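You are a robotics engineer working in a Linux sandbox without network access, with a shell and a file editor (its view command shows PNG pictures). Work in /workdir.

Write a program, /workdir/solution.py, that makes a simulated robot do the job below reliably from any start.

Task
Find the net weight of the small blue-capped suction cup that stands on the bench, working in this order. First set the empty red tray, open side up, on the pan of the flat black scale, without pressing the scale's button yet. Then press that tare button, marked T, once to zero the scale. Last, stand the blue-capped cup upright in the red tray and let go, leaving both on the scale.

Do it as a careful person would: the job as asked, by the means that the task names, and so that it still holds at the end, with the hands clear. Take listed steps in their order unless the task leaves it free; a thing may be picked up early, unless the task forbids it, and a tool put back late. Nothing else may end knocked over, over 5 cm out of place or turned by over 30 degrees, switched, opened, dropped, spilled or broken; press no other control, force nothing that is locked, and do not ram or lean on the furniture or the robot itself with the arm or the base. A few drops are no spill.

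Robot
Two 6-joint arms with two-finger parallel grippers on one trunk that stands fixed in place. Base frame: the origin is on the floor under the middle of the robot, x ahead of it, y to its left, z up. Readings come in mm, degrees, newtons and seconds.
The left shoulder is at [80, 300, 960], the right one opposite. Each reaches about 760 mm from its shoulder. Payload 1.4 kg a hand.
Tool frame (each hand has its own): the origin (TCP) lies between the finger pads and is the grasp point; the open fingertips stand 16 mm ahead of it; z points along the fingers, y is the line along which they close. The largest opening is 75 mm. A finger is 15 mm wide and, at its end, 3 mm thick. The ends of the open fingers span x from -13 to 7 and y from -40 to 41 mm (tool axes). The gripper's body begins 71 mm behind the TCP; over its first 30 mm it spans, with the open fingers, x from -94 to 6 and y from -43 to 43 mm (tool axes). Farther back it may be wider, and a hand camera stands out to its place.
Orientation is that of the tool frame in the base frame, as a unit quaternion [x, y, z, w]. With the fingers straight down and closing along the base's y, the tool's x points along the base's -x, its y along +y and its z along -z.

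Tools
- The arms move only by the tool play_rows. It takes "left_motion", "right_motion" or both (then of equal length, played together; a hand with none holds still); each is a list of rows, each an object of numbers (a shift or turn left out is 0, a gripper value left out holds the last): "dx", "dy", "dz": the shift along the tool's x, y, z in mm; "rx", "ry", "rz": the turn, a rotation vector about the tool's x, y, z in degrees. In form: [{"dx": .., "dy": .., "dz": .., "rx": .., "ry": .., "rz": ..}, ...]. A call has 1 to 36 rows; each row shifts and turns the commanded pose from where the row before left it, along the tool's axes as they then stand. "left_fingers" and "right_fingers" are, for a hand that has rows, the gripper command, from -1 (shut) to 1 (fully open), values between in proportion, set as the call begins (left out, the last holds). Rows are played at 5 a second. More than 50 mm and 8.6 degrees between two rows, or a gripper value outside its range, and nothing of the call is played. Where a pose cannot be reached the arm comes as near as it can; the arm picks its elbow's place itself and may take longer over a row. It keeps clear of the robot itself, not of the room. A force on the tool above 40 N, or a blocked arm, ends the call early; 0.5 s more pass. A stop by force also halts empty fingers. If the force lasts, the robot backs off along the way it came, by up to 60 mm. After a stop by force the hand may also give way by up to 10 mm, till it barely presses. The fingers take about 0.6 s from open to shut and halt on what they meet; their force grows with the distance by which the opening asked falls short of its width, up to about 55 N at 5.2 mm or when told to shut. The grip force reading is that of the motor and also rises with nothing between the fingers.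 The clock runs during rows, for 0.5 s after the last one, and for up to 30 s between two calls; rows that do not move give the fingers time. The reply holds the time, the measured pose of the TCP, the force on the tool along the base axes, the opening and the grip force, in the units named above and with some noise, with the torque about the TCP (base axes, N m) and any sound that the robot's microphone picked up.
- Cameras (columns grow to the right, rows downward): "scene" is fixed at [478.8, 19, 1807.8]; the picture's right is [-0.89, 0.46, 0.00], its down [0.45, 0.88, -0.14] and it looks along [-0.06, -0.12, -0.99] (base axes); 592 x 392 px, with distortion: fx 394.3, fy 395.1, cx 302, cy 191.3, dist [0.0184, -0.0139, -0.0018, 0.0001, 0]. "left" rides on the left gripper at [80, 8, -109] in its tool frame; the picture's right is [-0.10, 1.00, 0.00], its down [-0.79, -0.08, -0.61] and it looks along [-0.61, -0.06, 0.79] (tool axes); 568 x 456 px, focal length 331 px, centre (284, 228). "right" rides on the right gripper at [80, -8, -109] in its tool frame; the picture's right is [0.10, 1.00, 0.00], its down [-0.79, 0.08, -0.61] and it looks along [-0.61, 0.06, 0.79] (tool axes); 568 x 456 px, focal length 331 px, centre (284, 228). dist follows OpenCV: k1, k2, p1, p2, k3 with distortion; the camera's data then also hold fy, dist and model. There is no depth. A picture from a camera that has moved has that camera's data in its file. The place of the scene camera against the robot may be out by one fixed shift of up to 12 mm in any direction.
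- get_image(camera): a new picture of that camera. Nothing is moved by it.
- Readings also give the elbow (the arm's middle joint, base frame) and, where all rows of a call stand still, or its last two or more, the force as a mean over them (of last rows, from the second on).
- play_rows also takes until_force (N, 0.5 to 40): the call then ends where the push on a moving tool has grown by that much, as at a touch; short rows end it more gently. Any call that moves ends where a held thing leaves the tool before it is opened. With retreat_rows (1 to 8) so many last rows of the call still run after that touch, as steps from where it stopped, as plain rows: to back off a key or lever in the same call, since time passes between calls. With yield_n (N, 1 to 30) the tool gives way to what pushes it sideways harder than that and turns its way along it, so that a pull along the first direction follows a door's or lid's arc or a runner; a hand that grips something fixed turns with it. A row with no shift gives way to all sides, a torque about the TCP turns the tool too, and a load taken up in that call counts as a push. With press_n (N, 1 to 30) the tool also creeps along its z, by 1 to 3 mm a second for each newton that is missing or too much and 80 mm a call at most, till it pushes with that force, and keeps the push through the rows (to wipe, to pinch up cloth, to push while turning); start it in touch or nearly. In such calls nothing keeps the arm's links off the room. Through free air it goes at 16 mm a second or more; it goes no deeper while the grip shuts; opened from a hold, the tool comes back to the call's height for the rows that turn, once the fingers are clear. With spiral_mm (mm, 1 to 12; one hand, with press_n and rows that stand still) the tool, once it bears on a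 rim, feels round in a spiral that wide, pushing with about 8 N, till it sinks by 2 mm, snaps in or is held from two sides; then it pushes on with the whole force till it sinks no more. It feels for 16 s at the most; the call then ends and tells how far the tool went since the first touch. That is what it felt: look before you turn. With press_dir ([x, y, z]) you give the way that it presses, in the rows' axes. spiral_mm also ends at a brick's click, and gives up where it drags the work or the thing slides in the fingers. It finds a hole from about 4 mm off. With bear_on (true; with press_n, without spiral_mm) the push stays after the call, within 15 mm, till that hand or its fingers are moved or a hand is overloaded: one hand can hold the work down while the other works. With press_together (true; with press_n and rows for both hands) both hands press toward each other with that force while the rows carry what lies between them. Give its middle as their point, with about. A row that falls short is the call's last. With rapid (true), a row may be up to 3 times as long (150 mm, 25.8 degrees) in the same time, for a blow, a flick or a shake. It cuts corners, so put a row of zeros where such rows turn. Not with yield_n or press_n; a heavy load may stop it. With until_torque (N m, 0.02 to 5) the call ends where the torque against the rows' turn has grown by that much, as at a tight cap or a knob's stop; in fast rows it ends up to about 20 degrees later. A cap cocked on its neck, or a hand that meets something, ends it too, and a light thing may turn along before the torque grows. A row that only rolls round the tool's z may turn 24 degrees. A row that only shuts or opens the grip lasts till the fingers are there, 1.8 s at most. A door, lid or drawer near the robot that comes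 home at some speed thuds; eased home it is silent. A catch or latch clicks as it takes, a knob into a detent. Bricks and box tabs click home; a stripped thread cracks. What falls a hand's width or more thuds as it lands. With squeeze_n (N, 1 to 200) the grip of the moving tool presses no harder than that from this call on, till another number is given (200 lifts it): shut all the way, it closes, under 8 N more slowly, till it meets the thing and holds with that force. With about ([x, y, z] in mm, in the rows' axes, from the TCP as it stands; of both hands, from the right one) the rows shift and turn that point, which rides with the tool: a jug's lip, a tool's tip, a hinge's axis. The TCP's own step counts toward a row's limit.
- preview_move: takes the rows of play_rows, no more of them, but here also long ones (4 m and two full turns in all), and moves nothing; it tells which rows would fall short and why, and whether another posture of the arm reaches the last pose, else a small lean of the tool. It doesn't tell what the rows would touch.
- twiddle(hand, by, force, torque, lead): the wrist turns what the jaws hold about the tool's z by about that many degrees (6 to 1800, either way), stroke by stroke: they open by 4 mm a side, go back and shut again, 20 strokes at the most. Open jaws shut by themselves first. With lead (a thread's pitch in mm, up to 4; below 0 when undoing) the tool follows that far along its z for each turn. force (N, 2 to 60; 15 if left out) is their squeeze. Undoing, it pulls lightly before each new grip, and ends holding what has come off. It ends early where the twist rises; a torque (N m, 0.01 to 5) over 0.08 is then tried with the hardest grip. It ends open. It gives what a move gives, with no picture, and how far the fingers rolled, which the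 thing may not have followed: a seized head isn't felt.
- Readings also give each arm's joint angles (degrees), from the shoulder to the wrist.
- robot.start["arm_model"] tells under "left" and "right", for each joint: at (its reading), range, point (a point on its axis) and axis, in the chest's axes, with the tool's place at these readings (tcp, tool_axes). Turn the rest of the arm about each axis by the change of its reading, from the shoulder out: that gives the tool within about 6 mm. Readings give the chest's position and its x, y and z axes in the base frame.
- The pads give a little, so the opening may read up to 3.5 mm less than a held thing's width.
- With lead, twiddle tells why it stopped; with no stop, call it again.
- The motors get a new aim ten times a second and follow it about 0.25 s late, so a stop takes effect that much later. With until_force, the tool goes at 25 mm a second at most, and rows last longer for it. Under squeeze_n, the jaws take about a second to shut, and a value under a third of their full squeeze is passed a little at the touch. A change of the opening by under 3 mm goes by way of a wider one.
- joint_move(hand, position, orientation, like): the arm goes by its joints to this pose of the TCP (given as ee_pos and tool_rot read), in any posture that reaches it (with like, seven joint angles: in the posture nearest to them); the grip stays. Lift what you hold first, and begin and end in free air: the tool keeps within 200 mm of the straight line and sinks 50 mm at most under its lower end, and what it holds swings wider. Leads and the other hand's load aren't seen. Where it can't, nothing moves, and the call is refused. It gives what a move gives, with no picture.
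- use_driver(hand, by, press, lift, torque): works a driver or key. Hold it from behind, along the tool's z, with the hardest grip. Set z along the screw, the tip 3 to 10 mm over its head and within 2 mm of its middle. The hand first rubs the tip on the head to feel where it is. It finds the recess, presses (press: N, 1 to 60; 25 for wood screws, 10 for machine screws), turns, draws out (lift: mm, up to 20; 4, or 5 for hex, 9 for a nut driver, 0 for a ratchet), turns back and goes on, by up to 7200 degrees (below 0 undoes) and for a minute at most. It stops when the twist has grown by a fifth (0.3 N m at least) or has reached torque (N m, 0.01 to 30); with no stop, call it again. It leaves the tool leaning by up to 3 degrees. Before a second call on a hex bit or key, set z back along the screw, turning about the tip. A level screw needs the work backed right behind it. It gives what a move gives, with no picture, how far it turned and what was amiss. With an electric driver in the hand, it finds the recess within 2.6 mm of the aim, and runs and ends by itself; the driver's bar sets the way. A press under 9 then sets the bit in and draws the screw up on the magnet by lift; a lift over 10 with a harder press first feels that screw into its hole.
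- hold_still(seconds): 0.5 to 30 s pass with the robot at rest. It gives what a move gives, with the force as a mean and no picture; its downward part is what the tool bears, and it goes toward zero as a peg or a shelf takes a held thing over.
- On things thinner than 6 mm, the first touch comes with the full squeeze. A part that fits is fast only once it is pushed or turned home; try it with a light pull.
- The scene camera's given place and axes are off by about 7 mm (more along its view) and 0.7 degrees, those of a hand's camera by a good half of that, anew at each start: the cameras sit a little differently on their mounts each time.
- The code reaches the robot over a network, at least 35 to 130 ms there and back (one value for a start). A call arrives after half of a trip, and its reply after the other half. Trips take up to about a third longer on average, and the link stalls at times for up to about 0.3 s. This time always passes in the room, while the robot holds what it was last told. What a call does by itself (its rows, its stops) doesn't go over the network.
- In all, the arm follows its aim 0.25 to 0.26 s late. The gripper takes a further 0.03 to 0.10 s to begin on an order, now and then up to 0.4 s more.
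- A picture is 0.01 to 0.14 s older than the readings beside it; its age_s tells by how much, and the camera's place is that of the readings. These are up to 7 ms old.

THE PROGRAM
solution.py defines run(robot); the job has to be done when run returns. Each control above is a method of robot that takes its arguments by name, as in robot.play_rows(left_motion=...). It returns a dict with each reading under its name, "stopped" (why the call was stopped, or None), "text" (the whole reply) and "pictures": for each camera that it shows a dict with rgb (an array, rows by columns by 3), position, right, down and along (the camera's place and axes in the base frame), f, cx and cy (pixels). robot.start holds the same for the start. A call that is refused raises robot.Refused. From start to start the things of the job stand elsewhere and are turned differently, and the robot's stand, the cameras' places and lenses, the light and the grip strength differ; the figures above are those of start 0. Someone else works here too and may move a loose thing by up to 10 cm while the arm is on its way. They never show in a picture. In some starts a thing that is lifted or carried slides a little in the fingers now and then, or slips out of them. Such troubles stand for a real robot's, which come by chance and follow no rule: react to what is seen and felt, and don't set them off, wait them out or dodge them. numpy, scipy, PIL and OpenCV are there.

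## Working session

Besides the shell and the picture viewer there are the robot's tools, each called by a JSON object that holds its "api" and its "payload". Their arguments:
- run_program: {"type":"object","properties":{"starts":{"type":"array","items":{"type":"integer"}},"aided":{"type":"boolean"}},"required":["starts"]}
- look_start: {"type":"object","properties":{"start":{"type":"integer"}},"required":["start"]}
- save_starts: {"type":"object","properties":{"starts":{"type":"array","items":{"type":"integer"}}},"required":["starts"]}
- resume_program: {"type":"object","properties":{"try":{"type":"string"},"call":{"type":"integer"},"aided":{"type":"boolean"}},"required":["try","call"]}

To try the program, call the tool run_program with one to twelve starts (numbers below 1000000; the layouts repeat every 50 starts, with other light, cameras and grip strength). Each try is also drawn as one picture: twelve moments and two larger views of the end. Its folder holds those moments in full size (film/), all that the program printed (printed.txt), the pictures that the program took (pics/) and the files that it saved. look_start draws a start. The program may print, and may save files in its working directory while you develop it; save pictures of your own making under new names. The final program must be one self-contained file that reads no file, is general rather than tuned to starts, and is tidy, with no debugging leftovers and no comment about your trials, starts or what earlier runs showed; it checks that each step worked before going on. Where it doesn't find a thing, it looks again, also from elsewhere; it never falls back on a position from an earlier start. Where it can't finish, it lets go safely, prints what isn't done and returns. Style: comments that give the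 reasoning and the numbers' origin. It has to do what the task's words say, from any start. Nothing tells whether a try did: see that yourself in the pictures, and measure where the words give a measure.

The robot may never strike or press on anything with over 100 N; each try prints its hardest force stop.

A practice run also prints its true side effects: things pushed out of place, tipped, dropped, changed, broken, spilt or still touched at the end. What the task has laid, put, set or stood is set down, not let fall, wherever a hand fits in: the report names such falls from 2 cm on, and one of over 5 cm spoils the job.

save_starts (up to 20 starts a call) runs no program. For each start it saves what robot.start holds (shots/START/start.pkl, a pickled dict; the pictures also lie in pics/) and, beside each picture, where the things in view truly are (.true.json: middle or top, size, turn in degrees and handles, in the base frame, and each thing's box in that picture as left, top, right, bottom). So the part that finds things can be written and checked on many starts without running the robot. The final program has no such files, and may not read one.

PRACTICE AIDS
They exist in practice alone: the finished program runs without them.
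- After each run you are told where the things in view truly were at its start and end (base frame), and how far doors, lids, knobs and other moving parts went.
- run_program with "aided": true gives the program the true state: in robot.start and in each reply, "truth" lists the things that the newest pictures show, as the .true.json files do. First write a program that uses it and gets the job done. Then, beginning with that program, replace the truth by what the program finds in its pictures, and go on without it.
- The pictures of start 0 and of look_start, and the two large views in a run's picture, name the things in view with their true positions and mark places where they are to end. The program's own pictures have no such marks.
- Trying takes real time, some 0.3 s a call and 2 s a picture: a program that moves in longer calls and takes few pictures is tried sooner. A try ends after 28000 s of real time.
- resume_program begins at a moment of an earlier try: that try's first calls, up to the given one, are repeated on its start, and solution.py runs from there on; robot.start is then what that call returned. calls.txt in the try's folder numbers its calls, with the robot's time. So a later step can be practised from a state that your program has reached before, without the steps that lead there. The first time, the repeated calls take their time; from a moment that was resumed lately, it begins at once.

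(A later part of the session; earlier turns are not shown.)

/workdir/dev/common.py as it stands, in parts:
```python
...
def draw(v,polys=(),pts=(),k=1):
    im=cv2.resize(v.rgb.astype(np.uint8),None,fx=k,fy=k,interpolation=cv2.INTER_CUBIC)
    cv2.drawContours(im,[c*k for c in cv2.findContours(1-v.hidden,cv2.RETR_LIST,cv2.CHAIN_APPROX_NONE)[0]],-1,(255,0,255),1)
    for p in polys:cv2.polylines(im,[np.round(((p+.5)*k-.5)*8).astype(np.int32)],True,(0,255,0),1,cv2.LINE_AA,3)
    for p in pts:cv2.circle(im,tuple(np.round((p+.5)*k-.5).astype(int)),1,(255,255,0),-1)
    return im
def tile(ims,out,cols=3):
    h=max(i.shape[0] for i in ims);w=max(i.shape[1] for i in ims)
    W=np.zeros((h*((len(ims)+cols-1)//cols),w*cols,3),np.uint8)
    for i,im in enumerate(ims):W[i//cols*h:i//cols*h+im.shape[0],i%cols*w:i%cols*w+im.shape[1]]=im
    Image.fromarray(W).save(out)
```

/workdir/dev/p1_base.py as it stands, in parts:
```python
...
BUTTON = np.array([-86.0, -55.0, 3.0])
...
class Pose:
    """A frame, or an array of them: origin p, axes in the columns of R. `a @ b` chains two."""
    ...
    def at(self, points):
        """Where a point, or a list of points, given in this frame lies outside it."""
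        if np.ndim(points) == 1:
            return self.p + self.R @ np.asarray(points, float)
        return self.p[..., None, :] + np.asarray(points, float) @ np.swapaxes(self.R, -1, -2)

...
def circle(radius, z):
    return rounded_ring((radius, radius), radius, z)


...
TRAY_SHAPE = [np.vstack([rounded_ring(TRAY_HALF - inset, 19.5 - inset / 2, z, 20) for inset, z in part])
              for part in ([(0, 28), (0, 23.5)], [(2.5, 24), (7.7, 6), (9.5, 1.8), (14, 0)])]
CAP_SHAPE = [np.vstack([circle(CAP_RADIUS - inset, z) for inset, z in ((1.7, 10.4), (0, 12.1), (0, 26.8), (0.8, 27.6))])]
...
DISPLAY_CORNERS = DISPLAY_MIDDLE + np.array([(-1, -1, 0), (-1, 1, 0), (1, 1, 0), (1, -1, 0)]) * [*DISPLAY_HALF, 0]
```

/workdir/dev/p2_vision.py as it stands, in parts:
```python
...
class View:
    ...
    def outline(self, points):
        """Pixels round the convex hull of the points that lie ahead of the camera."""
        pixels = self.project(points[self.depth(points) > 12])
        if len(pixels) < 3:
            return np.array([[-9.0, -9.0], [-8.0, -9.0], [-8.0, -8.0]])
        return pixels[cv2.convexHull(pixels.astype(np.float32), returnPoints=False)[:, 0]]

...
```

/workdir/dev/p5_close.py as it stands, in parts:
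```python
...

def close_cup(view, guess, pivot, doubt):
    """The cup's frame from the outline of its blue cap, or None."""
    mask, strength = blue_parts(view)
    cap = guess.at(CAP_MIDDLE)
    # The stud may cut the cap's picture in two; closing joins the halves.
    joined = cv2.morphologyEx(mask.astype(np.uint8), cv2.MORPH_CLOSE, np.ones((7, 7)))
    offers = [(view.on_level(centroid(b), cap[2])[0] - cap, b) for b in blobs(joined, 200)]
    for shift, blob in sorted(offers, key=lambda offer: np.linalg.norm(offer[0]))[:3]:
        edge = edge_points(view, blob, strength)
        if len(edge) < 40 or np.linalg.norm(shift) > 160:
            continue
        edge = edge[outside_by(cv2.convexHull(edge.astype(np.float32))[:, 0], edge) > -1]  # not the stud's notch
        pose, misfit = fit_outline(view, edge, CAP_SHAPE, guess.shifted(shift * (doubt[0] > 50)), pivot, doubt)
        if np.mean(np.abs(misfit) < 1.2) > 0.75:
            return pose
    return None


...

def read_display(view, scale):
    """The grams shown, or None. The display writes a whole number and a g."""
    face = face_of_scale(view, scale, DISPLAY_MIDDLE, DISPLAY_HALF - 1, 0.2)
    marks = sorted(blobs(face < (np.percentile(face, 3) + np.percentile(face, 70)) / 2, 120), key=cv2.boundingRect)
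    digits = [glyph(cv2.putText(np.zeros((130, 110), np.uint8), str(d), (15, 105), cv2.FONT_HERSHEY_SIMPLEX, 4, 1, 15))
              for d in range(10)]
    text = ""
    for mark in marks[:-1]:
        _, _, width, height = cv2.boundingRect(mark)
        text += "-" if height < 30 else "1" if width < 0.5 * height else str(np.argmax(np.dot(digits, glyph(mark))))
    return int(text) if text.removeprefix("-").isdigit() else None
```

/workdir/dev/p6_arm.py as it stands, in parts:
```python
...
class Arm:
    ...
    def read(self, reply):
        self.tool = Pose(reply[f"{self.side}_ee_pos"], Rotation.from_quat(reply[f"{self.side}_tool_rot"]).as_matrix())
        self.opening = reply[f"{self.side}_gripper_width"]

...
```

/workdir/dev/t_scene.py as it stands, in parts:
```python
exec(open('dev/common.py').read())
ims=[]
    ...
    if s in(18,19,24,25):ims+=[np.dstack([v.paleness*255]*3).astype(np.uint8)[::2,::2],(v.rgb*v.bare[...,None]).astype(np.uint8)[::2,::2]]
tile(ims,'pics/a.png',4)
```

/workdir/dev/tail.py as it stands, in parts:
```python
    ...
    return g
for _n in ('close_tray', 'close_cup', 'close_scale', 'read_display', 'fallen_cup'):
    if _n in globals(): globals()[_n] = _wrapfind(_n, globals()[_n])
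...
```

```bash
cd /workdir; cut -c1-210 runs/005_start1/printed.txt | sed 's/ scale\[.*//' | head -120
```

```text
     [1] t3.0 l to [ 203.5  504.9 1000. ] yaw27.5 tilt10.0 err[-2.4 -0.8 -0.4] F[2.8, 1.0, 1.6] w74.9 lw56
     [2] t7.0 r to [ 203.3 -504.7 1000. ] yaw-27.5 tilt10.0 err[-0.8  1.2 -0.9] F[2.5, -1.8, 1.6] w74.7 lw56
SURVEY [3] t7.0 scale [537.3 -69.8 838. ] yaw-0.2 tilt0.0 (1.67) tray [584.  149.5 820. ] yaw99.6 tilt0.0 cup [520.8 316.1 820. ] yaw0.0 tilt0.0 shift None TRUE tray[577.0, 143.0]z820.0 y-80.0 t0 cup[514.0, 309
     [4] t11.8 r to [ 431.1 -101.2  940. ] yaw4.8 tilt15.0 err[-0.7  1.8  0.5] F[-2.7, -2.4, -1.0] w74.7 lw68
     [5] t13.0 r to [ 431.1 -101.2  929.8] yaw4.8 tilt15.0 err[-2.2 -1.1 -2.4] F[3.9, 2.9, 1.8] w74.7 lw73
  [6] close_scale: None 0.0s TRUE tray[577.0, 143.0]z820.0 y-80.0 t0 cup[514.0, 309.0]z820.0 y-149.0 t0
     [7] t14.5 r to [ 422.  -101.9  963.6] yaw4.8 tilt15.0 err[-0.2 -0.3 -1.8] F[-0.5, -1.4, -3.0] w74.7 lw62
     [8] t15.7 r to [ 422.  -101.9  963.6] yaw4.8 tilt15.0 err[-0.5 -0.3  0.2] F[-3.3, -2.3, -1.9] w74.7 lw62
  [9] close_scale: None 0.1s TRUE tray[577.0, 143.0]z820.0 y-80.0 t0 cup[514.0, 309.0]z820.0 y-149.0 t0
     [10] t17.2 r to [ 427.1 -141.5  944.3] yaw4.8 tilt15.0 err[-2.  -0.3 -1.6] F[7.3, 4.3, 2.3] w74.7 lw84
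     [11] t18.4 r to [ 427.1 -141.5  944.3] yaw4.8 tilt15.0 err[-2.1 -0.6 -2.3] F[-2.3, 0.2, -1.0] w74.7 lw84
  [12] close_scale: [534.  -67.8 847.5] yaw2.0 tilt4.0 d[-3.3  1.9  9.5] 0.1s TRUE tray[577.0, 143.0]z820.0 y-80.0 t0 cup[514.0, 309.0]z820.0 y-149.0 t0
     [13] t20.1 r to [427.3 -61.5 944.3] yaw4.8 tilt15.0 err[-1.3  1.2 -1.1] F[-5.5, -4.1, -1.9] w74.7 lw50
     [14] t21.3 r to [427.3 -61.5 944.3] yaw4.8 tilt15.0 err[ 0.4  0.1 -0.5] F[-3.1, -2.7, -1.6] w74.7 lw50
  [15] close_scale: None 0.0s TRUE tray[577.0, 143.0]z820.0 y-80.0 t0 cup[514.0, 309.0]z820.0 y-149.0 t0
Looking again: the hand camera does not find the scale.
     [16] t25.6 r to [ 203.3 -504.7 1000. ] yaw-27.5 tilt10.0 err[-1.2  2.  -1.5] F[4.0, -3.6, 2.6] w74.7 lw56
SURVEY [17] t25.6 scale [537.2 -69.7 838. ] yaw-0.2 tilt0.0 (1.66) tray [584.  149.5 820. ] yaw99.6 tilt0.0 cup [520.8 316.1 820. ] yaw0.0 tilt0.0 shift None TRUE tray[577.0, 143.0]z820.0 y-80.0 t0 cup[514.0, 3
     [18] t30.4 r to [ 431.  -101.2  940. ] yaw4.8 tilt15.0 err[-0.1 -0.1  1.3] F[-1.8, -1.3, 0.1] w74.7 lw68
     [19] t31.5 r to [ 431.  -101.2  929.8] yaw4.8 tilt15.0 err[1.3 0.5 0.5] F[0.1, -0.9, 1.9] w74.7 lw73
  [20] close_scale: None 0.1s TRUE tray[577.0, 143.0]z820.0 y-80.0 t0 cup[514.0, 309.0]z820.0 y-149.0 t0
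     [21] t32.9 r to [ 422.  -101.9  963.6] yaw4.8 tilt15.0 err[-0.2 -0.4 -1.9] F[1.9, -0.4, -2.7] w74.7 lw62
     [22] t34.0 r to [ 422.  -101.9  963.6] yaw4.8 tilt15.0 err[-0.1 -0.2 -1.3] F[0.7, -0.8, -0.9] w74.7 lw62
  [23] close_scale: None 0.1s TRUE tray[577.0, 143.0]z820.0 y-80.0 t0 cup[514.0, 309.0]z820.0 y-149.0 t0
     [24] t35.6 r to [ 427.1 -141.5  944.3] yaw4.8 tilt15.0 err[-0.6  0.5 -2.5] F[1.3, 1.3, 0.9] w74.7 lw84
     [25] t36.7 r to [ 427.1 -141.5  944.3] yaw4.8 tilt15.0 err[ 0.  -0.6 -0.2] F[-1.2, 0.1, -2.3] w74.7 lw84
  [26] close_scale: None 0.1s TRUE tray[577.0, 143.0]z820.0 y-80.0 t0 cup[514.0, 309.0]z820.0 y-149.0 t0
     [27] t38.4 r to [427.3 -61.5 944.3] yaw4.8 tilt15.0 err[-0.6 -0.3 -1.5] F[-8.5, -8.1, -3.4] w74.7 lw50
     [28] t39.6 r to [427.3 -61.5 944.3] yaw4.8 tilt15.0 err[ 0.4 -0.  -0.8] F[-5.2, -3.4, -2.7] w74.7 lw50
  [29] close_scale: None 0.1s TRUE tray[577.0, 143.0]z820.0 y-80.0 t0 cup[514.0, 309.0]z820.0 y-149.0 t0
Looking again: the hand camera does not find the scale.
     [30] t44.0 r to [ 203.3 -504.7 1000. ] yaw-27.5 tilt10.0 err[ 0.6  1.4 -0.4] F[3.2, -1.9, 1.9] w74.7 lw56
SURVEY [31] t44.0 scale [537.2 -69.7 838. ] yaw-0.2 tilt0.0 (1.66) tray [584.  149.5 820. ] yaw99.6 tilt0.0 cup [520.8 316.1 820. ] yaw0.0 tilt0.0 shift None TRUE tray[577.0, 143.0]z820.0 y-80.0 t0 cup[514.0, 3
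     [32] t48.9 r to [ 431.1 -101.2  940. ] yaw4.8 tilt15.0 err[1.3 0.6 1.1] F[-4.9, -3.7, -3.0] w74.7 lw68
     [33] t50.2 r to [ 431.1 -101.2  929.8] yaw4.8 tilt15.0 err[-0.9  0.1 -3.8] F[5.4, 2.2, 1.9] w74.7 lw73
  [34] close_scale: None 0.1s TRUE tray[577.0, 143.0]z820.0 y-80.0 t0 cup[514.0, 309.0]z820.0 y-149.0 t0
     [35] t51.7 r to [ 422.  -101.9  963.6] yaw4.8 tilt15.0 err[-0.6 -0.6 -3.6] F[5.1, 2.1, -1.0] w74.7 lw62
     [36] t52.9 r to [ 422.  -101.9  963.6] yaw4.8 tilt15.0 err[ 0.1 -1.8 -3.2] F[-3.5, -0.7, -1.7] w74.7 lw62
  [37] close_scale: None 0.1s TRUE tray[577.0, 143.0]z820.0 y-80.0 t0 cup[514.0, 309.0]z820.0 y-149.0 t0
     [38] t54.4 r to [ 427.1 -141.5  944.3] yaw4.8 tilt15.0 err[-0.5 -0.1 -3.2] F[2.9, 2.2, 0.0] w74.7 lw84
     [39] t55.6 r to [ 427.1 -141.5  944.3] yaw4.8 tilt15.0 err[-0.3 -0.7 -1.5] F[-0.6, 0.5, -1.9] w74.7 lw84
  [40] close_scale: None 0.1s TRUE tray[577.0, 143.0]z820.0 y-80.0 t0 cup[514.0, 309.0]z820.0 y-149.0 t0
     [41] t57.3 r to [427.3 -61.5 944.3] yaw4.8 tilt15.0 err[-0.3 -0.2 -0.1] F[-4.7, -4.6, -2.7] w74.7 lw50
     [42] t58.5 r to [427.3 -61.5 944.3] yaw4.8 tilt15.0 err[1.5 0.6 0.3] F[5.7, 3.8, 2.2] w74.7 lw50
  [43] close_scale: None 0.1s TRUE tray[577.0, 143.0]z820.0 y-80.0 t0 cup[514.0, 309.0]z820.0 y-149.0 t0
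Looking again: the hand camera does not find the scale.
     [44] t62.8 r to [ 203.3 -504.7 1000. ] yaw-27.5 tilt10.0 err[-0.7  1.6 -2.2] F[1.6, 0.0, -1.0] w74.7 lw56
SURVEY [45] t62.8 scale [537.3 -69.7 838. ] yaw-0.2 tilt0.0 (1.65) tray [584.  149.5 820. ] yaw99.6 tilt0.0 cup [520.8 316.1 820. ] yaw0.0 tilt0.0 shift None TRUE tray[577.0, 143.0]z820.0 y-80.0 t0 cup[514.0, 3
     [46] t67.8 r to [ 431.1 -101.2  940. ] yaw4.8 tilt15.0 err[1.8 2.2 0.6] F[-7.8, -4.7, -2.9] w74.7 lw68
     [47] t69.0 r to [ 431.1 -101.2  929.8] yaw4.8 tilt15.0 err[ 0.6  0.1 -1.6] F[3.1, 1.8, 1.0] w74.7 lw73
  [48] close_scale: None 0.1s TRUE tray[577.0, 143.0]z820.0 y-80.0 t0 cup[514.0, 309.0]z820.0 y-149.0 t0
     [49] t70.5 r to [ 422.  -101.9  963.6] yaw4.8 tilt15.0 err[-0.6 -3.2 -5. ] F[-1.9, -1.9, -2.8] w74.7 lw62
     [50] t71.7 r to [ 422.  -101.9  963.6] yaw4.8 tilt15.0 err[-0.5 -1.  -0.8] F[0.0, -1.2, -2.2] w74.7 lw62
  [51] close_scale: None 0.1s TRUE tray[577.0, 143.0]z820.0 y-80.0 t0 cup[514.0, 309.0]z820.0 y-149.0 t0
     [52] t73.2 r to [ 427.1 -141.5  944.3] yaw4.8 tilt15.0 err[ 1.2 -1.1 -3.2] F[5.1, 3.2, 0.8] w74.7 lw84
     [53] t74.4 r to [ 427.1 -141.5  944.3] yaw4.8 tilt15.0 err[-2.1 -0.3 -2.2] F[4.4, 2.3, -0.3] w74.7 lw84
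  [54] close_scale: None 0.1s TRUE tray[577.0, 143.0]z820.0 y-80.0 t0 cup[514.0, 309.0]z820.0 y-149.0 t0
     [55] t76.1 r to [427.3 -61.5 944.3] yaw4.8 tilt15.0 err[ 0.1 -0.6 -1.3] F[-4.5, -4.5, -2.0] w74.7 lw50
     [56] t77.3 r to [427.3 -61.5 944.3] yaw4.8 tilt15.0 err[1.3 1.1 0.5] F[6.6, 3.8, 1.6] w74.7 lw50
  [57] close_scale: None 0.1s TRUE tray[577.0, 143.0]z820.0 y-80.0 t0 cup[514.0, 309.0]z820.0 y-149.0 t0
Looking again: the hand camera does not find the scale.
     [58] t81.7 r to [ 203.3 -504.7 1000. ] yaw-27.5 tilt10.0 err[ 0.3 -0.7 -0.9] F[3.0, -2.1, 1.8] w74.7 lw56
SURVEY [59] t81.7 scale [537.2 -69.7 838. ] yaw-0.2 tilt0.0 (1.66) tray [584.  149.5 820. ] yaw99.6 tilt0.0 cup [520.8 316.1 820. ] yaw0.0 tilt0.0 shift None TRUE tray[577.0, 143.0]z820.0 y-80.0 t0 cup[514.0, 3
     [60] t86.5 r to [ 431.1 -101.2  940. ] yaw4.8 tilt15.0 err[ 0.3 -0.2 -1. ] F[-6.8, -4.6, -2.4] w74.7 lw68
     [61] t87.6 r to [ 431.1 -101.2  929.8] yaw4.8 tilt15.0 err[-0.5  0.1 -0.7] F[0.7, 0.0, 1.9] w74.7 lw73
  [62] close_scale: None 0.1s TRUE tray[577.0, 143.0]z820.0 y-80.0 t0 cup[514.0, 309.0]z820.0 y-149.0 t0
     [63] t88.9 r to [ 422.  -102.   963.6] yaw4.8 tilt15.0 err[-0.3 -1.1 -0.3] F[0.6, -0.3, -1.2] w74.7 lw62
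     [64] t90.1 r to [ 422.  -102.   963.6] yaw4.8 tilt15.0 err[1.3 0.2 0.7] F[1.0, -0.2, 1.0] w74.7 lw62
  [65] close_scale: [538.4 -63.6 848.6] yaw2.4 tilt4.2 d[ 1.2  6.2 10.6] 0.1s TRUE tray[577.0, 143.0]z820.0 y-80.0 t0 cup[514.0, 309.0]z820.0 y-149.0 t0
  level right [-0.8 -4.1  0. ] rise 2.0 cam [  76.9   -8.  -107.1] [1.25, 1.22]
     [66] t94.3 r to [ 203.3 -504.7 1000. ] yaw-27.5 tilt10.0 err[ 0.1 -0.4 -0.9] F[2.8, -3.5, 3.3] w74.7 lw56
SURVEY [67] t94.3 scale [529.9 -66.3 838. ] yaw-0.1 tilt0.0 (1.65) tray [576.7 152.9 820. ] yaw99.6 tilt0.0 cup [513.4 319.5 820. ] yaw0.0 tilt0.0 shift [-7.4  3.4  0. ] TRUE tray[577.0, 143.0]z820.0 y-80.0 t0 
PLAN tray left grip [-66.5   0.   24. ] yaw-90.0 tilt40.7 end [550.9 -66.3 838. ] yaw4.9 tilt0.0 0.6s
     [68] t100.5 l to [520.   63.9 940. ] yaw9.6 tilt40.7 err[ 3.  -0.6  1.2] F[-8.2, 8.5, -1.8] w74.9 lw44
  [69] close_tray: [582.1 135.  828.3] yaw103.3 tilt5.1 d[  5.4 -17.9   8.3] 0.0s TRUE tray[577.0, 143.0]z820.0 y-80.0 t0 cup[514.0, 309.0]z820.0 y-149.0 t0
  level left [ 0.1 -5.1  0. ] rise 7.9 cam [  80.1   -7.8 -108.8] [1.35, 0.7]
     [70] t102.9 l to [595.3  71.5 891.5] yaw13.6 tilt43.7 err[ 1.6 -1.6  4. ] F[2.2, -1.9, 1.0] w74.9 lw24
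     [71] fingers 42.0 -> 42.1 f0.0 at [596.9  70.  895.2]
  [72] close_tray: [581.6 135.6 824.2] yaw103.7 tilt5.5 d[-0.6  0.7 -4.1] 0.0s TRUE tray[577.0, 143.0]z820.0 y-80.0 t0 cup[514.0, 309.0]z820.0 y-149.0 t0
     [73] t106.9 l to [595.1  72.5 853.1] yaw13.9 tilt43.6 err[ 0.3 -0.8  2.5] F[-5.2, 1.9, 1.2] w42.1 lw35
     [74] t108.1 l to [595.1  72.5 853.1] yaw13.9 tilt43.6 err[-0.2 -0.3  2.1] F[-3.1, 1.2, 0.2] w42.1 lw35
  [75] close_tray: None 0.0s TRUE tray[577.0, 143.0]z820.0 y-80.0 t0 cup[514.0, 309.0]z820.0 y-149.0 t0
Looking again: the hand camera does not find the tray.
     [76] t110.2 l to [594.9  72.2 940. ] yaw13.9 tilt43.6 err[0.3 0.  2.1] F[-8.8, 5.1, -1.9] w42.1 lw9
     [77] fingers 75.0 -> 75.0 f0.1 at [595.3  72.1 942.2]
     [78] t116.6 l to [ 203.5  504.9 1000. ] yaw27.5 tilt10.0 err[ 0.2 -0.6  2. ] F[2.7, 0.2, 0.5] w75.0 lw56
SURVEY [79] t116.6 scale [529.9 -66.3 838. ] yaw-0.1 tilt0.0 (1.65) tray [576.7 152.9 820. ] yaw99.6 tilt0.0 cup [513.4 319.5 820. ] yaw0.0 tilt0.0 shift [-7.4  3.4  0. ] TRUE tray[577.0, 143.0]z820.0 y-80.0 t0
PLAN tray left grip [-66.5   0.   24. ] yaw-90.0 tilt40.7 end [550.9 -66.4 838. ] yaw4.9 tilt0.0 0.5s
     [80] t122.7 l to [520.   63.9 940. ] yaw10.0 tilt43.9 err[-1.5  1.2 -0.7] F[-5.0, 4.0, -1.6] w75.0 lw65
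  [81] close_tray: [581.4 135.1 828.7] yaw103.4 tilt5.2 d[ -4.1 -11.8   0.3] 0.0s TRUE tray[577.0, 143.0]z820.0 y-80.0 t0 cup[514.0, 309.0]z820.0 y-149.0 t0
  level left [-0.2 -5.2  0. ] rise 8.3 cam [  80.1   -7.8 -108.8] [1.35, 0.7]
     [82] t125.1 l to [594.8  71.8 892.2] yaw13.6 tilt43.5 err[-0.4  1.6 -0.1] F[1.7, -2.6, 0.7] w75.0 lw24
     [83] fingers 42.0 -> 41.7 f0.1 at [594.3  73.4 891.8]
  [84] close_tray: [582.1 136.2 824.5] yaw103.6 tilt5.4 d[ 0.6  1.1 -4.2] 0.0s TRUE tray[577.0, 143.0]z820.0 y-80.0 t0 cup[514.0, 309.0]z820.0 y-149.0 t0
     [85] t128.7 l to [595.6  73.1 853.2] yaw13.9 tilt43.6 err[ 0.3 -0.2  1.2] F[0.0, 0.6, 2.1] w41.7 lw35
  [86] close_tray: None 0.0s TRUE tray[577.0, 143.0]z820.0 y-80.0 t0 cup[514.0, 309.0]z820.0 y-149.0 t0
Looking again: the hand camera does not find the tray.
     [87] t130.8 l to [595.9  72.9 940. ] yaw13.8 tilt43.4 err[-1.3  2.3  0. ] F[-13.5, 7.4, -3.7] w41.7 lw7
     [88] fingers 75.0 -> 75.0 f0.1 at [594.8  74.8 941.6]
     [89] t137.2 l to [ 203.5  504.9 1000. ] yaw27.5 tilt10.0 err[-3.2 -3.  -1.4] F[3.8, 1.6, 1.5] w75.0 lw56
SURVEY [90] t137.2 scale [529.9 -66.3 838. ] yaw-0.1 tilt0.0 (1.65) tray [576.7 152.9 820. ] yaw99.6 tilt0.0 cup [513.4 319.5 820. ] yaw0.0 tilt0.0 shift [-7.4  3.4  0. ] TRUE tray[577.0, 143.0]z820.0 y-80.0 t0
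PLAN tray left grip [-66.5   0.   24. ] yaw-90.0 tilt40.7 end [550.9 -66.4 838. ] yaw4.9 tilt0.0 0.5s
     [91] t143.4 l to [520.   63.9 940. ] yaw10.0 tilt43.8 err[0.3 1.  1.9] F[-8.3, 7.7, -1.8] w75.0 lw65
  [92] close_tray: [581.5 134.5 828.5] yaw103.2 tilt5.2 d[ -4.1 -11.8   0.3] 0.0s TRUE tray[577.0, 143.0]z820.0 y-80.0 t0 cup[514.0, 309.0]z820.0 y-149.0 t0
  level left [-0.4 -5.2  0. ] rise 8.6 cam [  80.1   -7.8 -108.8] [1.35, 0.7]
     [93] t145.5 l to [594.7  71.3 892.1] yaw13.5 tilt43.4 err[-0.  -1.1  2.3] F[-8.9, 3.7, -1.2] w75.0 lw24
     [94] fingers 42.0 -> 42.2 f0.0 at [594.8  70.2 894.5]
  [95] close_tray: [582.2 135.9 824.1] yaw103.6 tilt5.4 d[ 0.7  1.4 -4.4] 0.0s TRUE tray[577.0, 143.0]z820.0 y-80.0 t0 cup[514.0, 309.0]z820.0 y-149.0 t0
     [96] t149.4 l to [595.7  72.8 853. ] yaw13.8 tilt43.4 err[-2.9  1.4 -4.9] F[0.5, -0.7, 1.3] w42.2 lw34
     [97] t150.6 l to [595.7  72.8 853. ] yaw13.8 tilt43.4 err[-1.1  1.7 -3.8] F[-4.9, 1.2, -0.1] w42.2 lw34
     [98] t151.8 l to [595.7  72.8 853. ] yaw13.8 tilt43.4 err[ 0.2 -1.  -0.7] F[-4.7, 3.9, -1.7] w42.2 lw34
  [99] close_tray: [576.8 135.6 825.1] yaw103.7 tilt5.6 d[-5.4 -0.3  1. ] 0.0s TRUE tray[577.0, 143.0]z820.0 y-80.0 t0 cup[514.0, 309.0]z820.0 y-149.0 t0
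     [100] t153.0 l to [590.2  72.4 853.6] yaw14.0 tilt44.0 err[-0.3  2.2 -1.3] F[7.0, -4.2, -1.6] w42.2 lw40
  [101] close_tray: None 0.0s TRUE tray[577.0, 143.0]z820.0 y-80.0 t0 cup[514.0, 309.0]z820.0 y-149.0 t0
Looking again: the hand camera does not find the tray.
     [102] t155.1 l to [589.9  74.6 940. ] yaw13.9 tilt43.5 err[ 0.5  0.1 -0.4] F[-6.9, 4.7, -2.0] w42.2 lw12
     [103] fingers 75.0 -> 74.8 f0.1 at [590.4  75.  938.3]
     [104] t161.5 l to [ 203.5  504.9 1000. ] yaw27.5 tilt10.0 err[-2.8 -5.4  1.2] F[2.5, 2.2, 1.2] w74.8 lw56
SURVEY [105] t161.5 scale [529.9 -66.3 838. ] yaw-0.1 tilt0.0 (1.66) tray [576.7 152.9 820. ] yaw99.6 tilt0.0 cup [513.5 319.6 820. ] yaw0.0 tilt0.0 shift [-7.4  3.4  0. ] TRUE tray[577.0, 143.0]z820.0 y-80.0 t
PLAN tray left grip [-66.5   0.   24. ] yaw-90.0 tilt40.7 end [550.9 -66.3 838. ] yaw4.9 tilt0.0 0.5s
```

View /workdir/runs/005_start1/film.png

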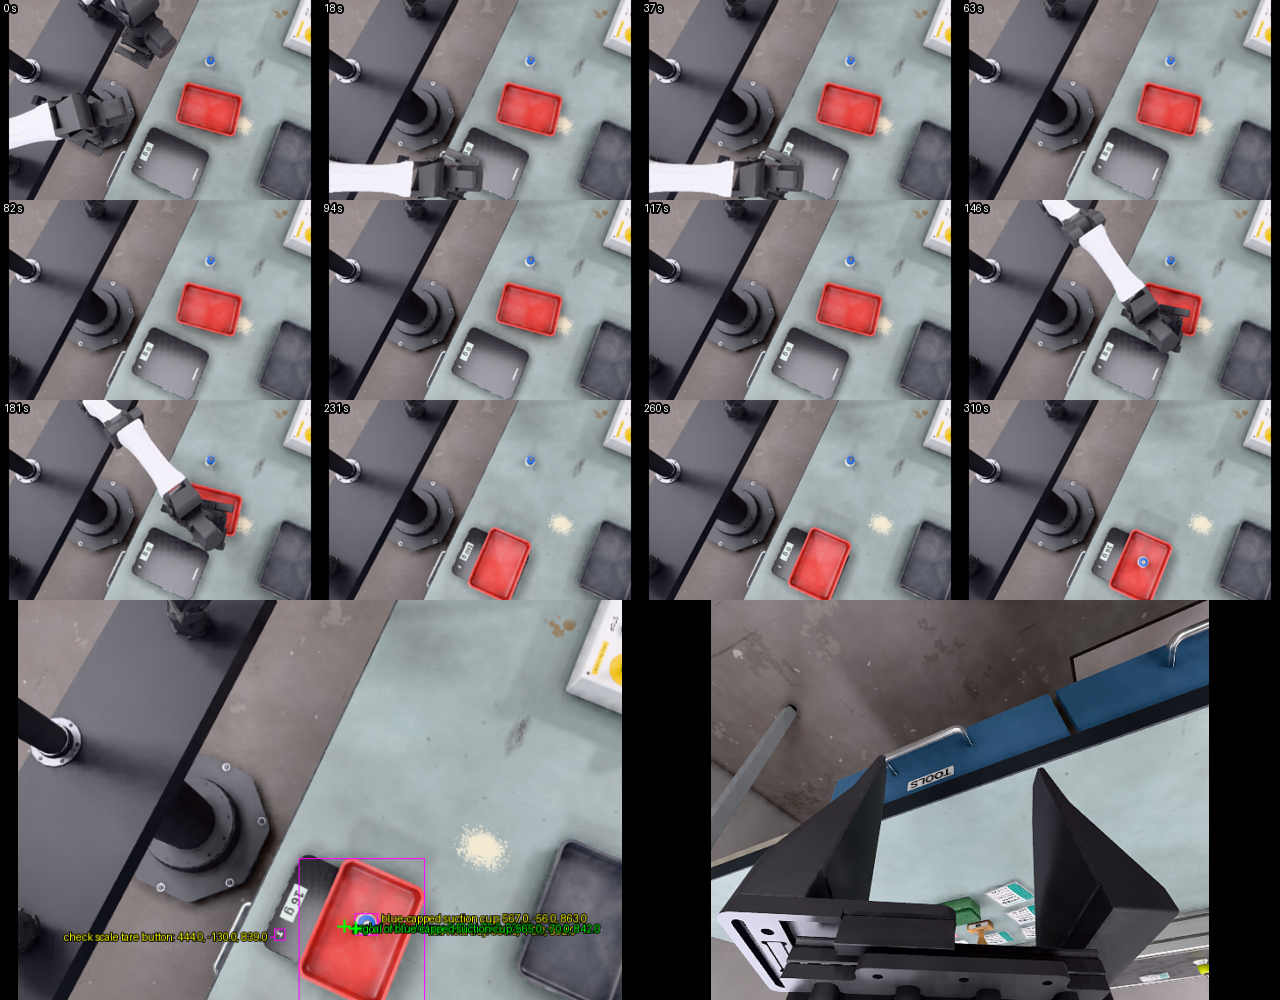

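```bash
cd /workdir; sed 's/ scale\[.*//; s/ cup\[514.*//' runs/005_start1/printed.txt | cut -c1-170 | sed -n '121,210p'
cat >> dev/common.py <<'E'
def unplain(x,cls=View):
    if isinstance(x,tuple) and x and isinstance(x[0],str):
        if x[0]=='Pose':return Pose(x[1],x[2])
        if x[0]=='View':
            d=x[1];im=cv2.imdecode(d['png'],-1)
            v=cls(dict(rgb=im[...,:3],position=d['position'],right=d['axes'][0],down=d['axes'][1],along=d['axes'][2],f=d['focal'][0],fy=d['focal'][1],cx=d['centre'][0]+.5,cy=d['centre'][1]+.5,dist=d['dist']))
            v.hidden=im[...,3].copy();return v
    if isinstance(x,list):return [unplain(y,cls) for y in x]
    return x
def runlog(r,names=None):
    f=glob.glob(f'runs/{int(r):03d}_*/log.pkl')
    if not f:return []
    return [(n,name,unplain(a,Scene if name=='survey' else View),unplain(res),tr) for n,name,a,res,tr in pickle.load(open(f[0],'rb')) if names is None or name in names]
E
cat > dev/show.py <<'E'
exec(open('dev/common.py').read())
import sys
ims=[]
for spec in sys.argv[1:]:
    r,ns=spec.split(':');ns=list(map(int,ns.split(',')))
    for n,name,a,res,tr in runlog(r):
        if n in ns and name!='read_display':
            v=a[0];P=res if isinstance(res,Pose) else a[1] if len(a)>1 else None
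            sh={'close_tray':TRAY_SHAPE,'close_cup':CAP_SHAPE,'fallen_cup':CAP_SHAPE,'close_scale':[DISPLAY_CORNERS,BUTTON+circle(9,0)]}.get(name,[])
            im=draw(v,[v.outline(P.at(s)) for s in sh] if isinstance(P,Pose) else []);cv2.putText(im,f'{r}:{n} {name} {res is not None}',(5,15),0,.5,(255,255,0),1);ims.append(im)
tile(ims,'pics/a.png',min(3,len(ims)))
E
python3 dev/show.py 5:6,12,65,69,72,75
```

```text
     [106] t167.6 l to [520.   63.9 940. ] yaw10.0 tilt43.6 err[ 3.1 -2.9  1.3] F[-3.1, 3.3, -0.2] w74.8 lw65
  [107] close_tray: [581.4 134.5 828.4] yaw103.2 tilt5.2 d[ -3.9 -11.5   0.7] 0.0s TRUE tray[577.0, 143.0]z820.0 y-80.0 t0
  level left [-0.4 -5.2  0. ] rise 9.0 cam [  80.1   -7.8 -108.8] [1.35, 0.7]
     [108] t169.8 l to [594.6  71.3 892. ] yaw13.4 tilt43.3 err[0.3 0.9 0.6] F[-9.6, 4.8, -0.3] w74.8 lw24
     [109] fingers 42.0 -> 41.8 f0.1 at [595.5  72.1 892.6]
  [110] close_tray: [582.  136.5 824.4] yaw103.6 tilt5.3 d[ 0.6  2.  -4. ] 0.0s TRUE tray[577.0, 143.0]z820.0 y-80.0 t0
     [111] t173.4 l to [595.6  73.4 853.1] yaw13.9 tilt43.4 err[-0.8  2.3 -5.1] F[1.1, -1.0, 2.2] w41.8 lw34
     [112] t174.6 l to [595.6  73.4 853.1] yaw13.9 tilt43.4 err[-1.8 -0.3 -3.8] F[2.0, -0.5, -0.9] w41.8 lw34
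     [113] t175.8 l to [595.6  73.4 853.1] yaw13.9 tilt43.4 err[ 3.4 -0.4  4.3] F[-2.2, 1.1, -1.6] w41.8 lw34
     [114] t176.9 l to [595.6  73.4 853.1] yaw13.9 tilt43.4 err[-1.7  0.2 -1.7] F[6.5, -4.3, -1.4] w41.8 lw34
  [115] close_tray: None 0.0s TRUE tray[577.0, 143.0]z820.0 y-80.0 t0
Looking again: the hand camera does not find the tray.
     [116] t179.1 l to [593.9  73.6 940. ] yaw13.6 tilt43.1 err[-1.8  0.3 -2.3] F[-4.7, 2.5, -0.9] w41.8 lw9
     [117] fingers 75.0 -> 74.9 f0.0 at [591.7  73.9 938.3]
     [118] t185.5 l to [ 203.5  504.9 1000. ] yaw27.5 tilt10.0 err[-2.5 -1.1  2.6] F[2.3, 1.8, 1.8] w74.9 lw56
SURVEY [119] t185.5 scale [529.9 -66.3 838. ] yaw-0.1 tilt0.0 (1.66) tray [576.7 152.9 820. ] yaw99.6 tilt0.0 cup [513.5 319.6 820. ] yaw0.0 tilt0.0 shift [-7.4  3.4  0. 
PLAN tray left grip [-66.5   0.   24. ] yaw-90.0 tilt40.7 end [550.9 -66.4 838. ] yaw4.9 tilt0.0 0.5s
     [120] t191.6 l to [520.  64. 940.] yaw10.0 tilt43.6 err[-0.6  1.5 -2. ] F[-4.2, 3.6, -0.8] w74.9 lw65
  [121] close_tray: [581.3 134.9 828.9] yaw103.3 tilt5.2 d[ -3.6 -11.3   0.4] 0.0s TRUE tray[577.0, 143.0]z820.0 y-80.0 t0
  level left [-0.3 -5.2  0. ] rise 8.7 cam [  80.1   -7.8 -108.8] [1.35, 0.7]
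     [122] t193.8 l to [594.6  71.6 892.4] yaw13.5 tilt43.5 err[-0.3 -1.4  1.1] F[-6.3, 3.8, -0.2] w74.9 lw24
     [123] fingers 42.0 -> 41.7 f0.1 at [594.3  70.2 893.7]
  [124] close_tray: [581.9 135.8 824.2] yaw103.6 tilt5.5 d[ 0.6  0.9 -4.6] 0.0s TRUE tray[577.0, 143.0]z820.0 y-80.0 t0
     [125] t197.6 l to [595.4  72.6 853.1] yaw13.8 tilt43.6 err[-3.   0.1 -3.8] F[0.9, -0.9, 1.0] w41.7 lw35
     [126] t198.8 l to [595.4  72.6 853.1] yaw13.8 tilt43.6 err[-0.8 -0.4 -1.8] F[-6.3, 3.7, -0.1] w41.7 lw35
  [127] close_tray: [576.4 137.6 824.5] yaw103.7 tilt5.5 d[-5.5  1.8  0.3] 0.0s TRUE tray[577.0, 143.0]z820.0 y-80.0 t0
     [128] t200.1 l to [590.   74.3 853.1] yaw14.0 tilt43.9 err[-1.6 -0.4 -2.9] F[9.9, -6.1, -1.3] w41.7 lw40
     [129] t201.3 l to [590.   74.3 853.1] yaw14.0 tilt43.9 err[-1.5  2.3 -3.8] F[1.3, -0.9, -1.2] w41.7 lw40
     [130] t202.5 l to [590.   74.3 853.1] yaw14.0 tilt43.9 err[-2.3 -0.  -3.6] F[-1.5, 0.8, -1.2] w41.7 lw40
     [131] t203.6 l to [590.   74.3 853.1] yaw14.0 tilt43.9 err[ 0.3 -0.   2. ] F[0.5, -0.3, -2.5] w41.7 lw40
  [132] close_tray: [578.  136.3 825.7] yaw103.7 tilt5.8 d[ 1.5 -1.3  1.2] 0.0s TRUE tray[577.0, 143.0]z820.0 y-80.0 t0
     [133] fingers 0 -> 2.3 f60.4 at [590.5  74.6 855.3]
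     [134] t207.5 l to [590.5  74.6 873.3] yaw14.0 tilt43.8 err[ -5.    2.6 -12.3] F[0.0, 0.3, -4.2] w2.3 lw35
     [135] t208.9 l to [590.5  74.6 873.3] yaw14.0 tilt43.8 err[-1.  -1.6  0.5] F[12.4, -7.9, -1.5] w2.3 lw35
  [136] close_tray: None 0.0s TRUE tray[574.0, 147.0]z834.0 y-80.0 t1
  grip change [0. 0. 0.] [0. 0. 0.]
     [137] t215.2 l to [484.6 -72.  888.7] yaw-84.5 tilt45.0 err[-2.4  6.2 -7.6] F[-8.9, 7.3, -2.0] w2.3 lw73
  [138] close_tray: [553.7 -58.8 859. ] yaw5.9 tilt3.2 d[ 4.3  1.6 -0.9] 0.0s TRUE tray[555.0, -52.0]z847.0 y-178.0 t2
  grip change [-4.4 -0.6  0.8] [-0.2 -0.2 -0.5]
     [139] t216.7 l to [480.3 -72.9 879.5] yaw-84.9 tilt45.2 err[-2.1  1.9 -2.8] F[8.9, -5.1, -1.5] w2.3 lw79
     [140] t218.1 l to [480.3 -72.9 868.5] yaw-84.9 tilt45.2 err[ 2.8 -2.4  6.3] F[2.0, 0.1, 1.3] w2.3 lw82 touch
     [141] t219.5 l to [480.3 -72.9 865.5] yaw-84.9 tilt45.2 err[ 3.5 -3.4  9.8] F[3.7, -1.3, 2.7] w2.3 lw83 touch
     [142] t220.8 l to [480.3 -72.9 862.5] yaw-84.9 tilt45.2 err[ 4.8 -2.4 12.5] F[-4.8, 2.5, 2.4] w2.3 lw84 touch
     [143] fingers 38.0 -> 38.0 f0.0 at [485.3 -76.4 873.9]
     [144] t224.2 l to [485.3 -76.4 940. ] yaw-84.7 tilt46.9 err[-0.7  0.5 -0.8] F[-1.1, 1.3, -1.4] w38.0 lw61
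     [145] fingers 75.0 -> 75.2 f0.2 at [484.7 -76.1 940.2]
     [146] t231.3 l to [ 203.5  504.9 1000. ] yaw27.5 tilt10.0 err[-1.1 -1.8  1.1] F[2.4, 2.1, 1.7] w75.2 lw56
SURVEY [147] t231.3 scale [530.  -66.3 838. ] yaw-0.1 tilt0.0 (1.90) tray [558.3 -56.3 838. ] yaw1.0 tilt0.0 cup [513.5 319.5 820. ] yaw0.0 tilt0.0 shift [-7.4  3.4  0. ]
     [148] t236.5 r to [423.8 -97.8 940. ] yaw4.9 tilt19.1 err[-1.   0.8 -1.4] F[3.3, 0.9, 1.2] w74.7 lw88
     [149] t237.6 r to [423.8 -97.8 931.8] yaw4.9 tilt19.1 err[-2.  -0.9 -1.4] F[-0.5, -0.4, 0.5] w74.7 lw92
  [150] close_scale: [537.1 -64.8 850.5] yaw2.0 tilt4.8 d[ 1.  -0.5  2. ] 0.1s TRUE tray[559.0, -66.0]z838.0 y-179.0 t0
  level right [-1.7 -4.4  0. ] rise 2.9 cam [  76.9   -8.  -107.1] [1.25, 1.22]
  [150] read_display: 260 0.0s TRUE tray[559.0, -66.0]z838.0 y-179.0 t0
     [151] fingers 0 -> 0.0 f46.3 at [422.  -99.8 929.6]
     [152] t245.8 r to [ 448.6 -123.4  892.1] yaw7.0 tilt19.8 err[-0.2 -0.1 -0.1] F[0.6, 1.5, 2.4] w0.0 lw104
  [153] close_scale: None 0.0s TRUE tray[559.0, -66.0]z838.0 y-179.0 t0
     [154] t247.1 r to [ 450.1 -123.2  874.1] yaw7.0 tilt19.8 err[-0.1  0.6 -0.4] F[-1.5, 0.3, 1.7] w0.0 lw110
  [155] close_scale: None 0.1s TRUE tray[559.0, -66.0]z838.0 y-179.0 t0
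     [156] t248.4 r to [ 450.4 -123.1  870.1] yaw7.0 tilt19.8 err[ 1.  -0.6 -0.5] F[0.0, 0.5, 1.3] w0.0 lw111
   !! 157 ['heard: click'] None
     [157] t250.2 r to [ 452.5 -122.8  844.2] yaw7.0 tilt19.8 err[-0.3 -0.4 14.4] F[1.0, 1.5, 9.8] w0.0 lw118 touch
     [158] t252.2 r to [ 448.6 -123.4  892.1] yaw7.0 tilt19.8 err[-1.2  0.4 -2.7] F[0.6, 0.0, -2.1] w0.0 lw104 touch
     [159] t253.8 r to [421.8 -98.7 930.4] yaw4.9 tilt18.9 err[ 0.4 -0.8 -2.1] F[3.0, -0.3, -1.5] w0.0 lw94
  [160] close_scale: [536.8 -63.3 851.1] yaw2.2 tilt5.0 d[-0.3  1.5  0.6] 0.1s TRUE tray[559.0, -66.0]z838.0 y-179.0 t0
  [160] read_display: 0 0.0s TRUE tray[559.0, -66.0]z838.0 y-179.0 t0
     [161] fingers 75.0 -> 74.9 f0.2 at [422.6 -99.1 932.2]
     [162] t259.6 r to [ 203.3 -504.7 1000. ] yaw-27.5 tilt10.0 err[-0.5  1.4  0.8] F[3.2, -2.1, 2.3] w74.9 lw56
SURVEY [163] t259.6 scale [529.9 -66.4 838. ] yaw-0.2 tilt0.0 (1.91) tray [558.3 -56.2 838. ] yaw1.0 tilt0.0 cup [513.5 319.5 820. ] yaw0.0 tilt0.0 shift [-7.4  3.4  0. ]
PLAN cup left grip [ 0.  0. 23.] yaw0.0 tilt40.0 end [558.3 -56.2 842. ] yaw-29.0 tilt0.0 0.6s
     [164] t264.5 l to [442.8 319.5 940. ] yaw0.0 tilt45.2 err[-2.2  1.4 -2.6] F[0.2, 1.5, 2.0] w75.2 lw151
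  [165] close_cup: [520.8 313.7 832.8] yaw-3.2 tilt4.6 d[-3.1 -5.9 -3. ] 0.0s TRUE tray[559.0, -66.0]z838.0 y-179.0 t0
     [166] t266.6 l to [519.  314.2 890.7] yaw-3.2 tilt44.6 err[-1.5  0.9 -0.6] F[-8.1, -0.2, -0.4] w75.2 lw181
     [167] fingers 62.0 -> 62.0 f0.0 at [517.6 314.6 890.3]
  [168] close_cup: [516.9 308.4 829.9] yaw-10.6 tilt4.9 d[-3.8 -5.4 -2.9] 0.0s TRUE tray[559.0, -66.0]z838.0 y-179.0 t0
     [169] t270.2 l to [515.1 308.9 852.8] yaw-10.6 tilt44.9 err[-3.3  0.1 -3.7] F[-0.5, -1.0, 2.6] w62.0 lw180
     [170] t271.4 l to [515.1 308.9 852.8] yaw-10.6 tilt44.9 err[ 0.2  0.4 -0. ] F[-1.1, -0.3, -0.7] w62.0 lw180
  [171] close_cup: [515.9 311.2 829.4] yaw-13.3 tilt5.3 d[-1.   2.8 -0.5] 0.0s TRUE tray[559.0, -66.0]z838.0 y-179.0 t0
     [172] fingers 0 -> 27.0 f22.3 at [516.9 309.1 854.4]
     [173] t277.1 l to [516.9 309.1 872.4] yaw-10.9 tilt45.3 err[-1.9  0.8 -1.5] F[-1.4, -1.2, -3.2] w27.0 lw188
  [174] close_cup: [512.8 311.7 846.3] yaw-11.0 tilt3.9 d[-4.2  2.4 -1.7] 0.0s TRUE tray[559.0, -66.0]z838.0 y-179.0 t0 cup[513.0, 310.0]z836.0 y-149.0 t0
  grip change [ 3.7 -2.5  1.4] [ 2.1 -2.5 -0. ]
     [175] t282.8 l to [560.3 -60.2 893. ] yaw-28.8 tilt47.6 err[-0.7 -0.3  2.5] F[-9.1, 7.3, -1.2] w27.0 lw43
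  [176] close_cup: [559.  -57.1 871. ] yaw-28.9 tilt5.2 d[-0.3  0.9  0.2] 0.0s TRUE tray[559.0, -66.0]z838.0 y-179.0 t0 cup[561.0, -49.0]z856.0 y-167.0 t4
  grip change [ 0.7 -0.2 -0.2] [-1.2  0.  -0.2]
     [177] t284.3 l to [560.9 -60.7 882.9] yaw-29.1 tilt47.6 err[-1.9  0.5 -2. ] F[-1.7, 0.5, 0.7] w27.0 lw46
     [178] t285.6 l to [560.9 -60.7 871.9] yaw-29.1 tilt47.6 err[ 1.7 -2.5  8.8] F[0.4, -1.5, 3.2] w27.0 lw49 touch
     [179] t287.0 l to [560.9 -60.7 868.9] yaw-29.1 tilt47.6 err[ 3.8 -3.9 11.8] F[-1.2, 0.2, 3.5] w27.0 lw49 touch
     [180] t288.4 l to [560.9 -60.7 865.9] yaw-29.1 tilt47.6 err[ 4.8 -4.6 14.4] F[-5.0, 2.7, 2.9] w27.0 lw50 touch
     [181] fingers 52.0 -> 52.0 f0.0 at [562.8 -63.2 873.4]
     [182] t292.0 l to [562.8 -63.2 940. ] yaw-29.4 tilt48.9 err[-0.8  0.9 -2.7] F[-7.4, 5.0, -2.7] w52.0 lw31
```

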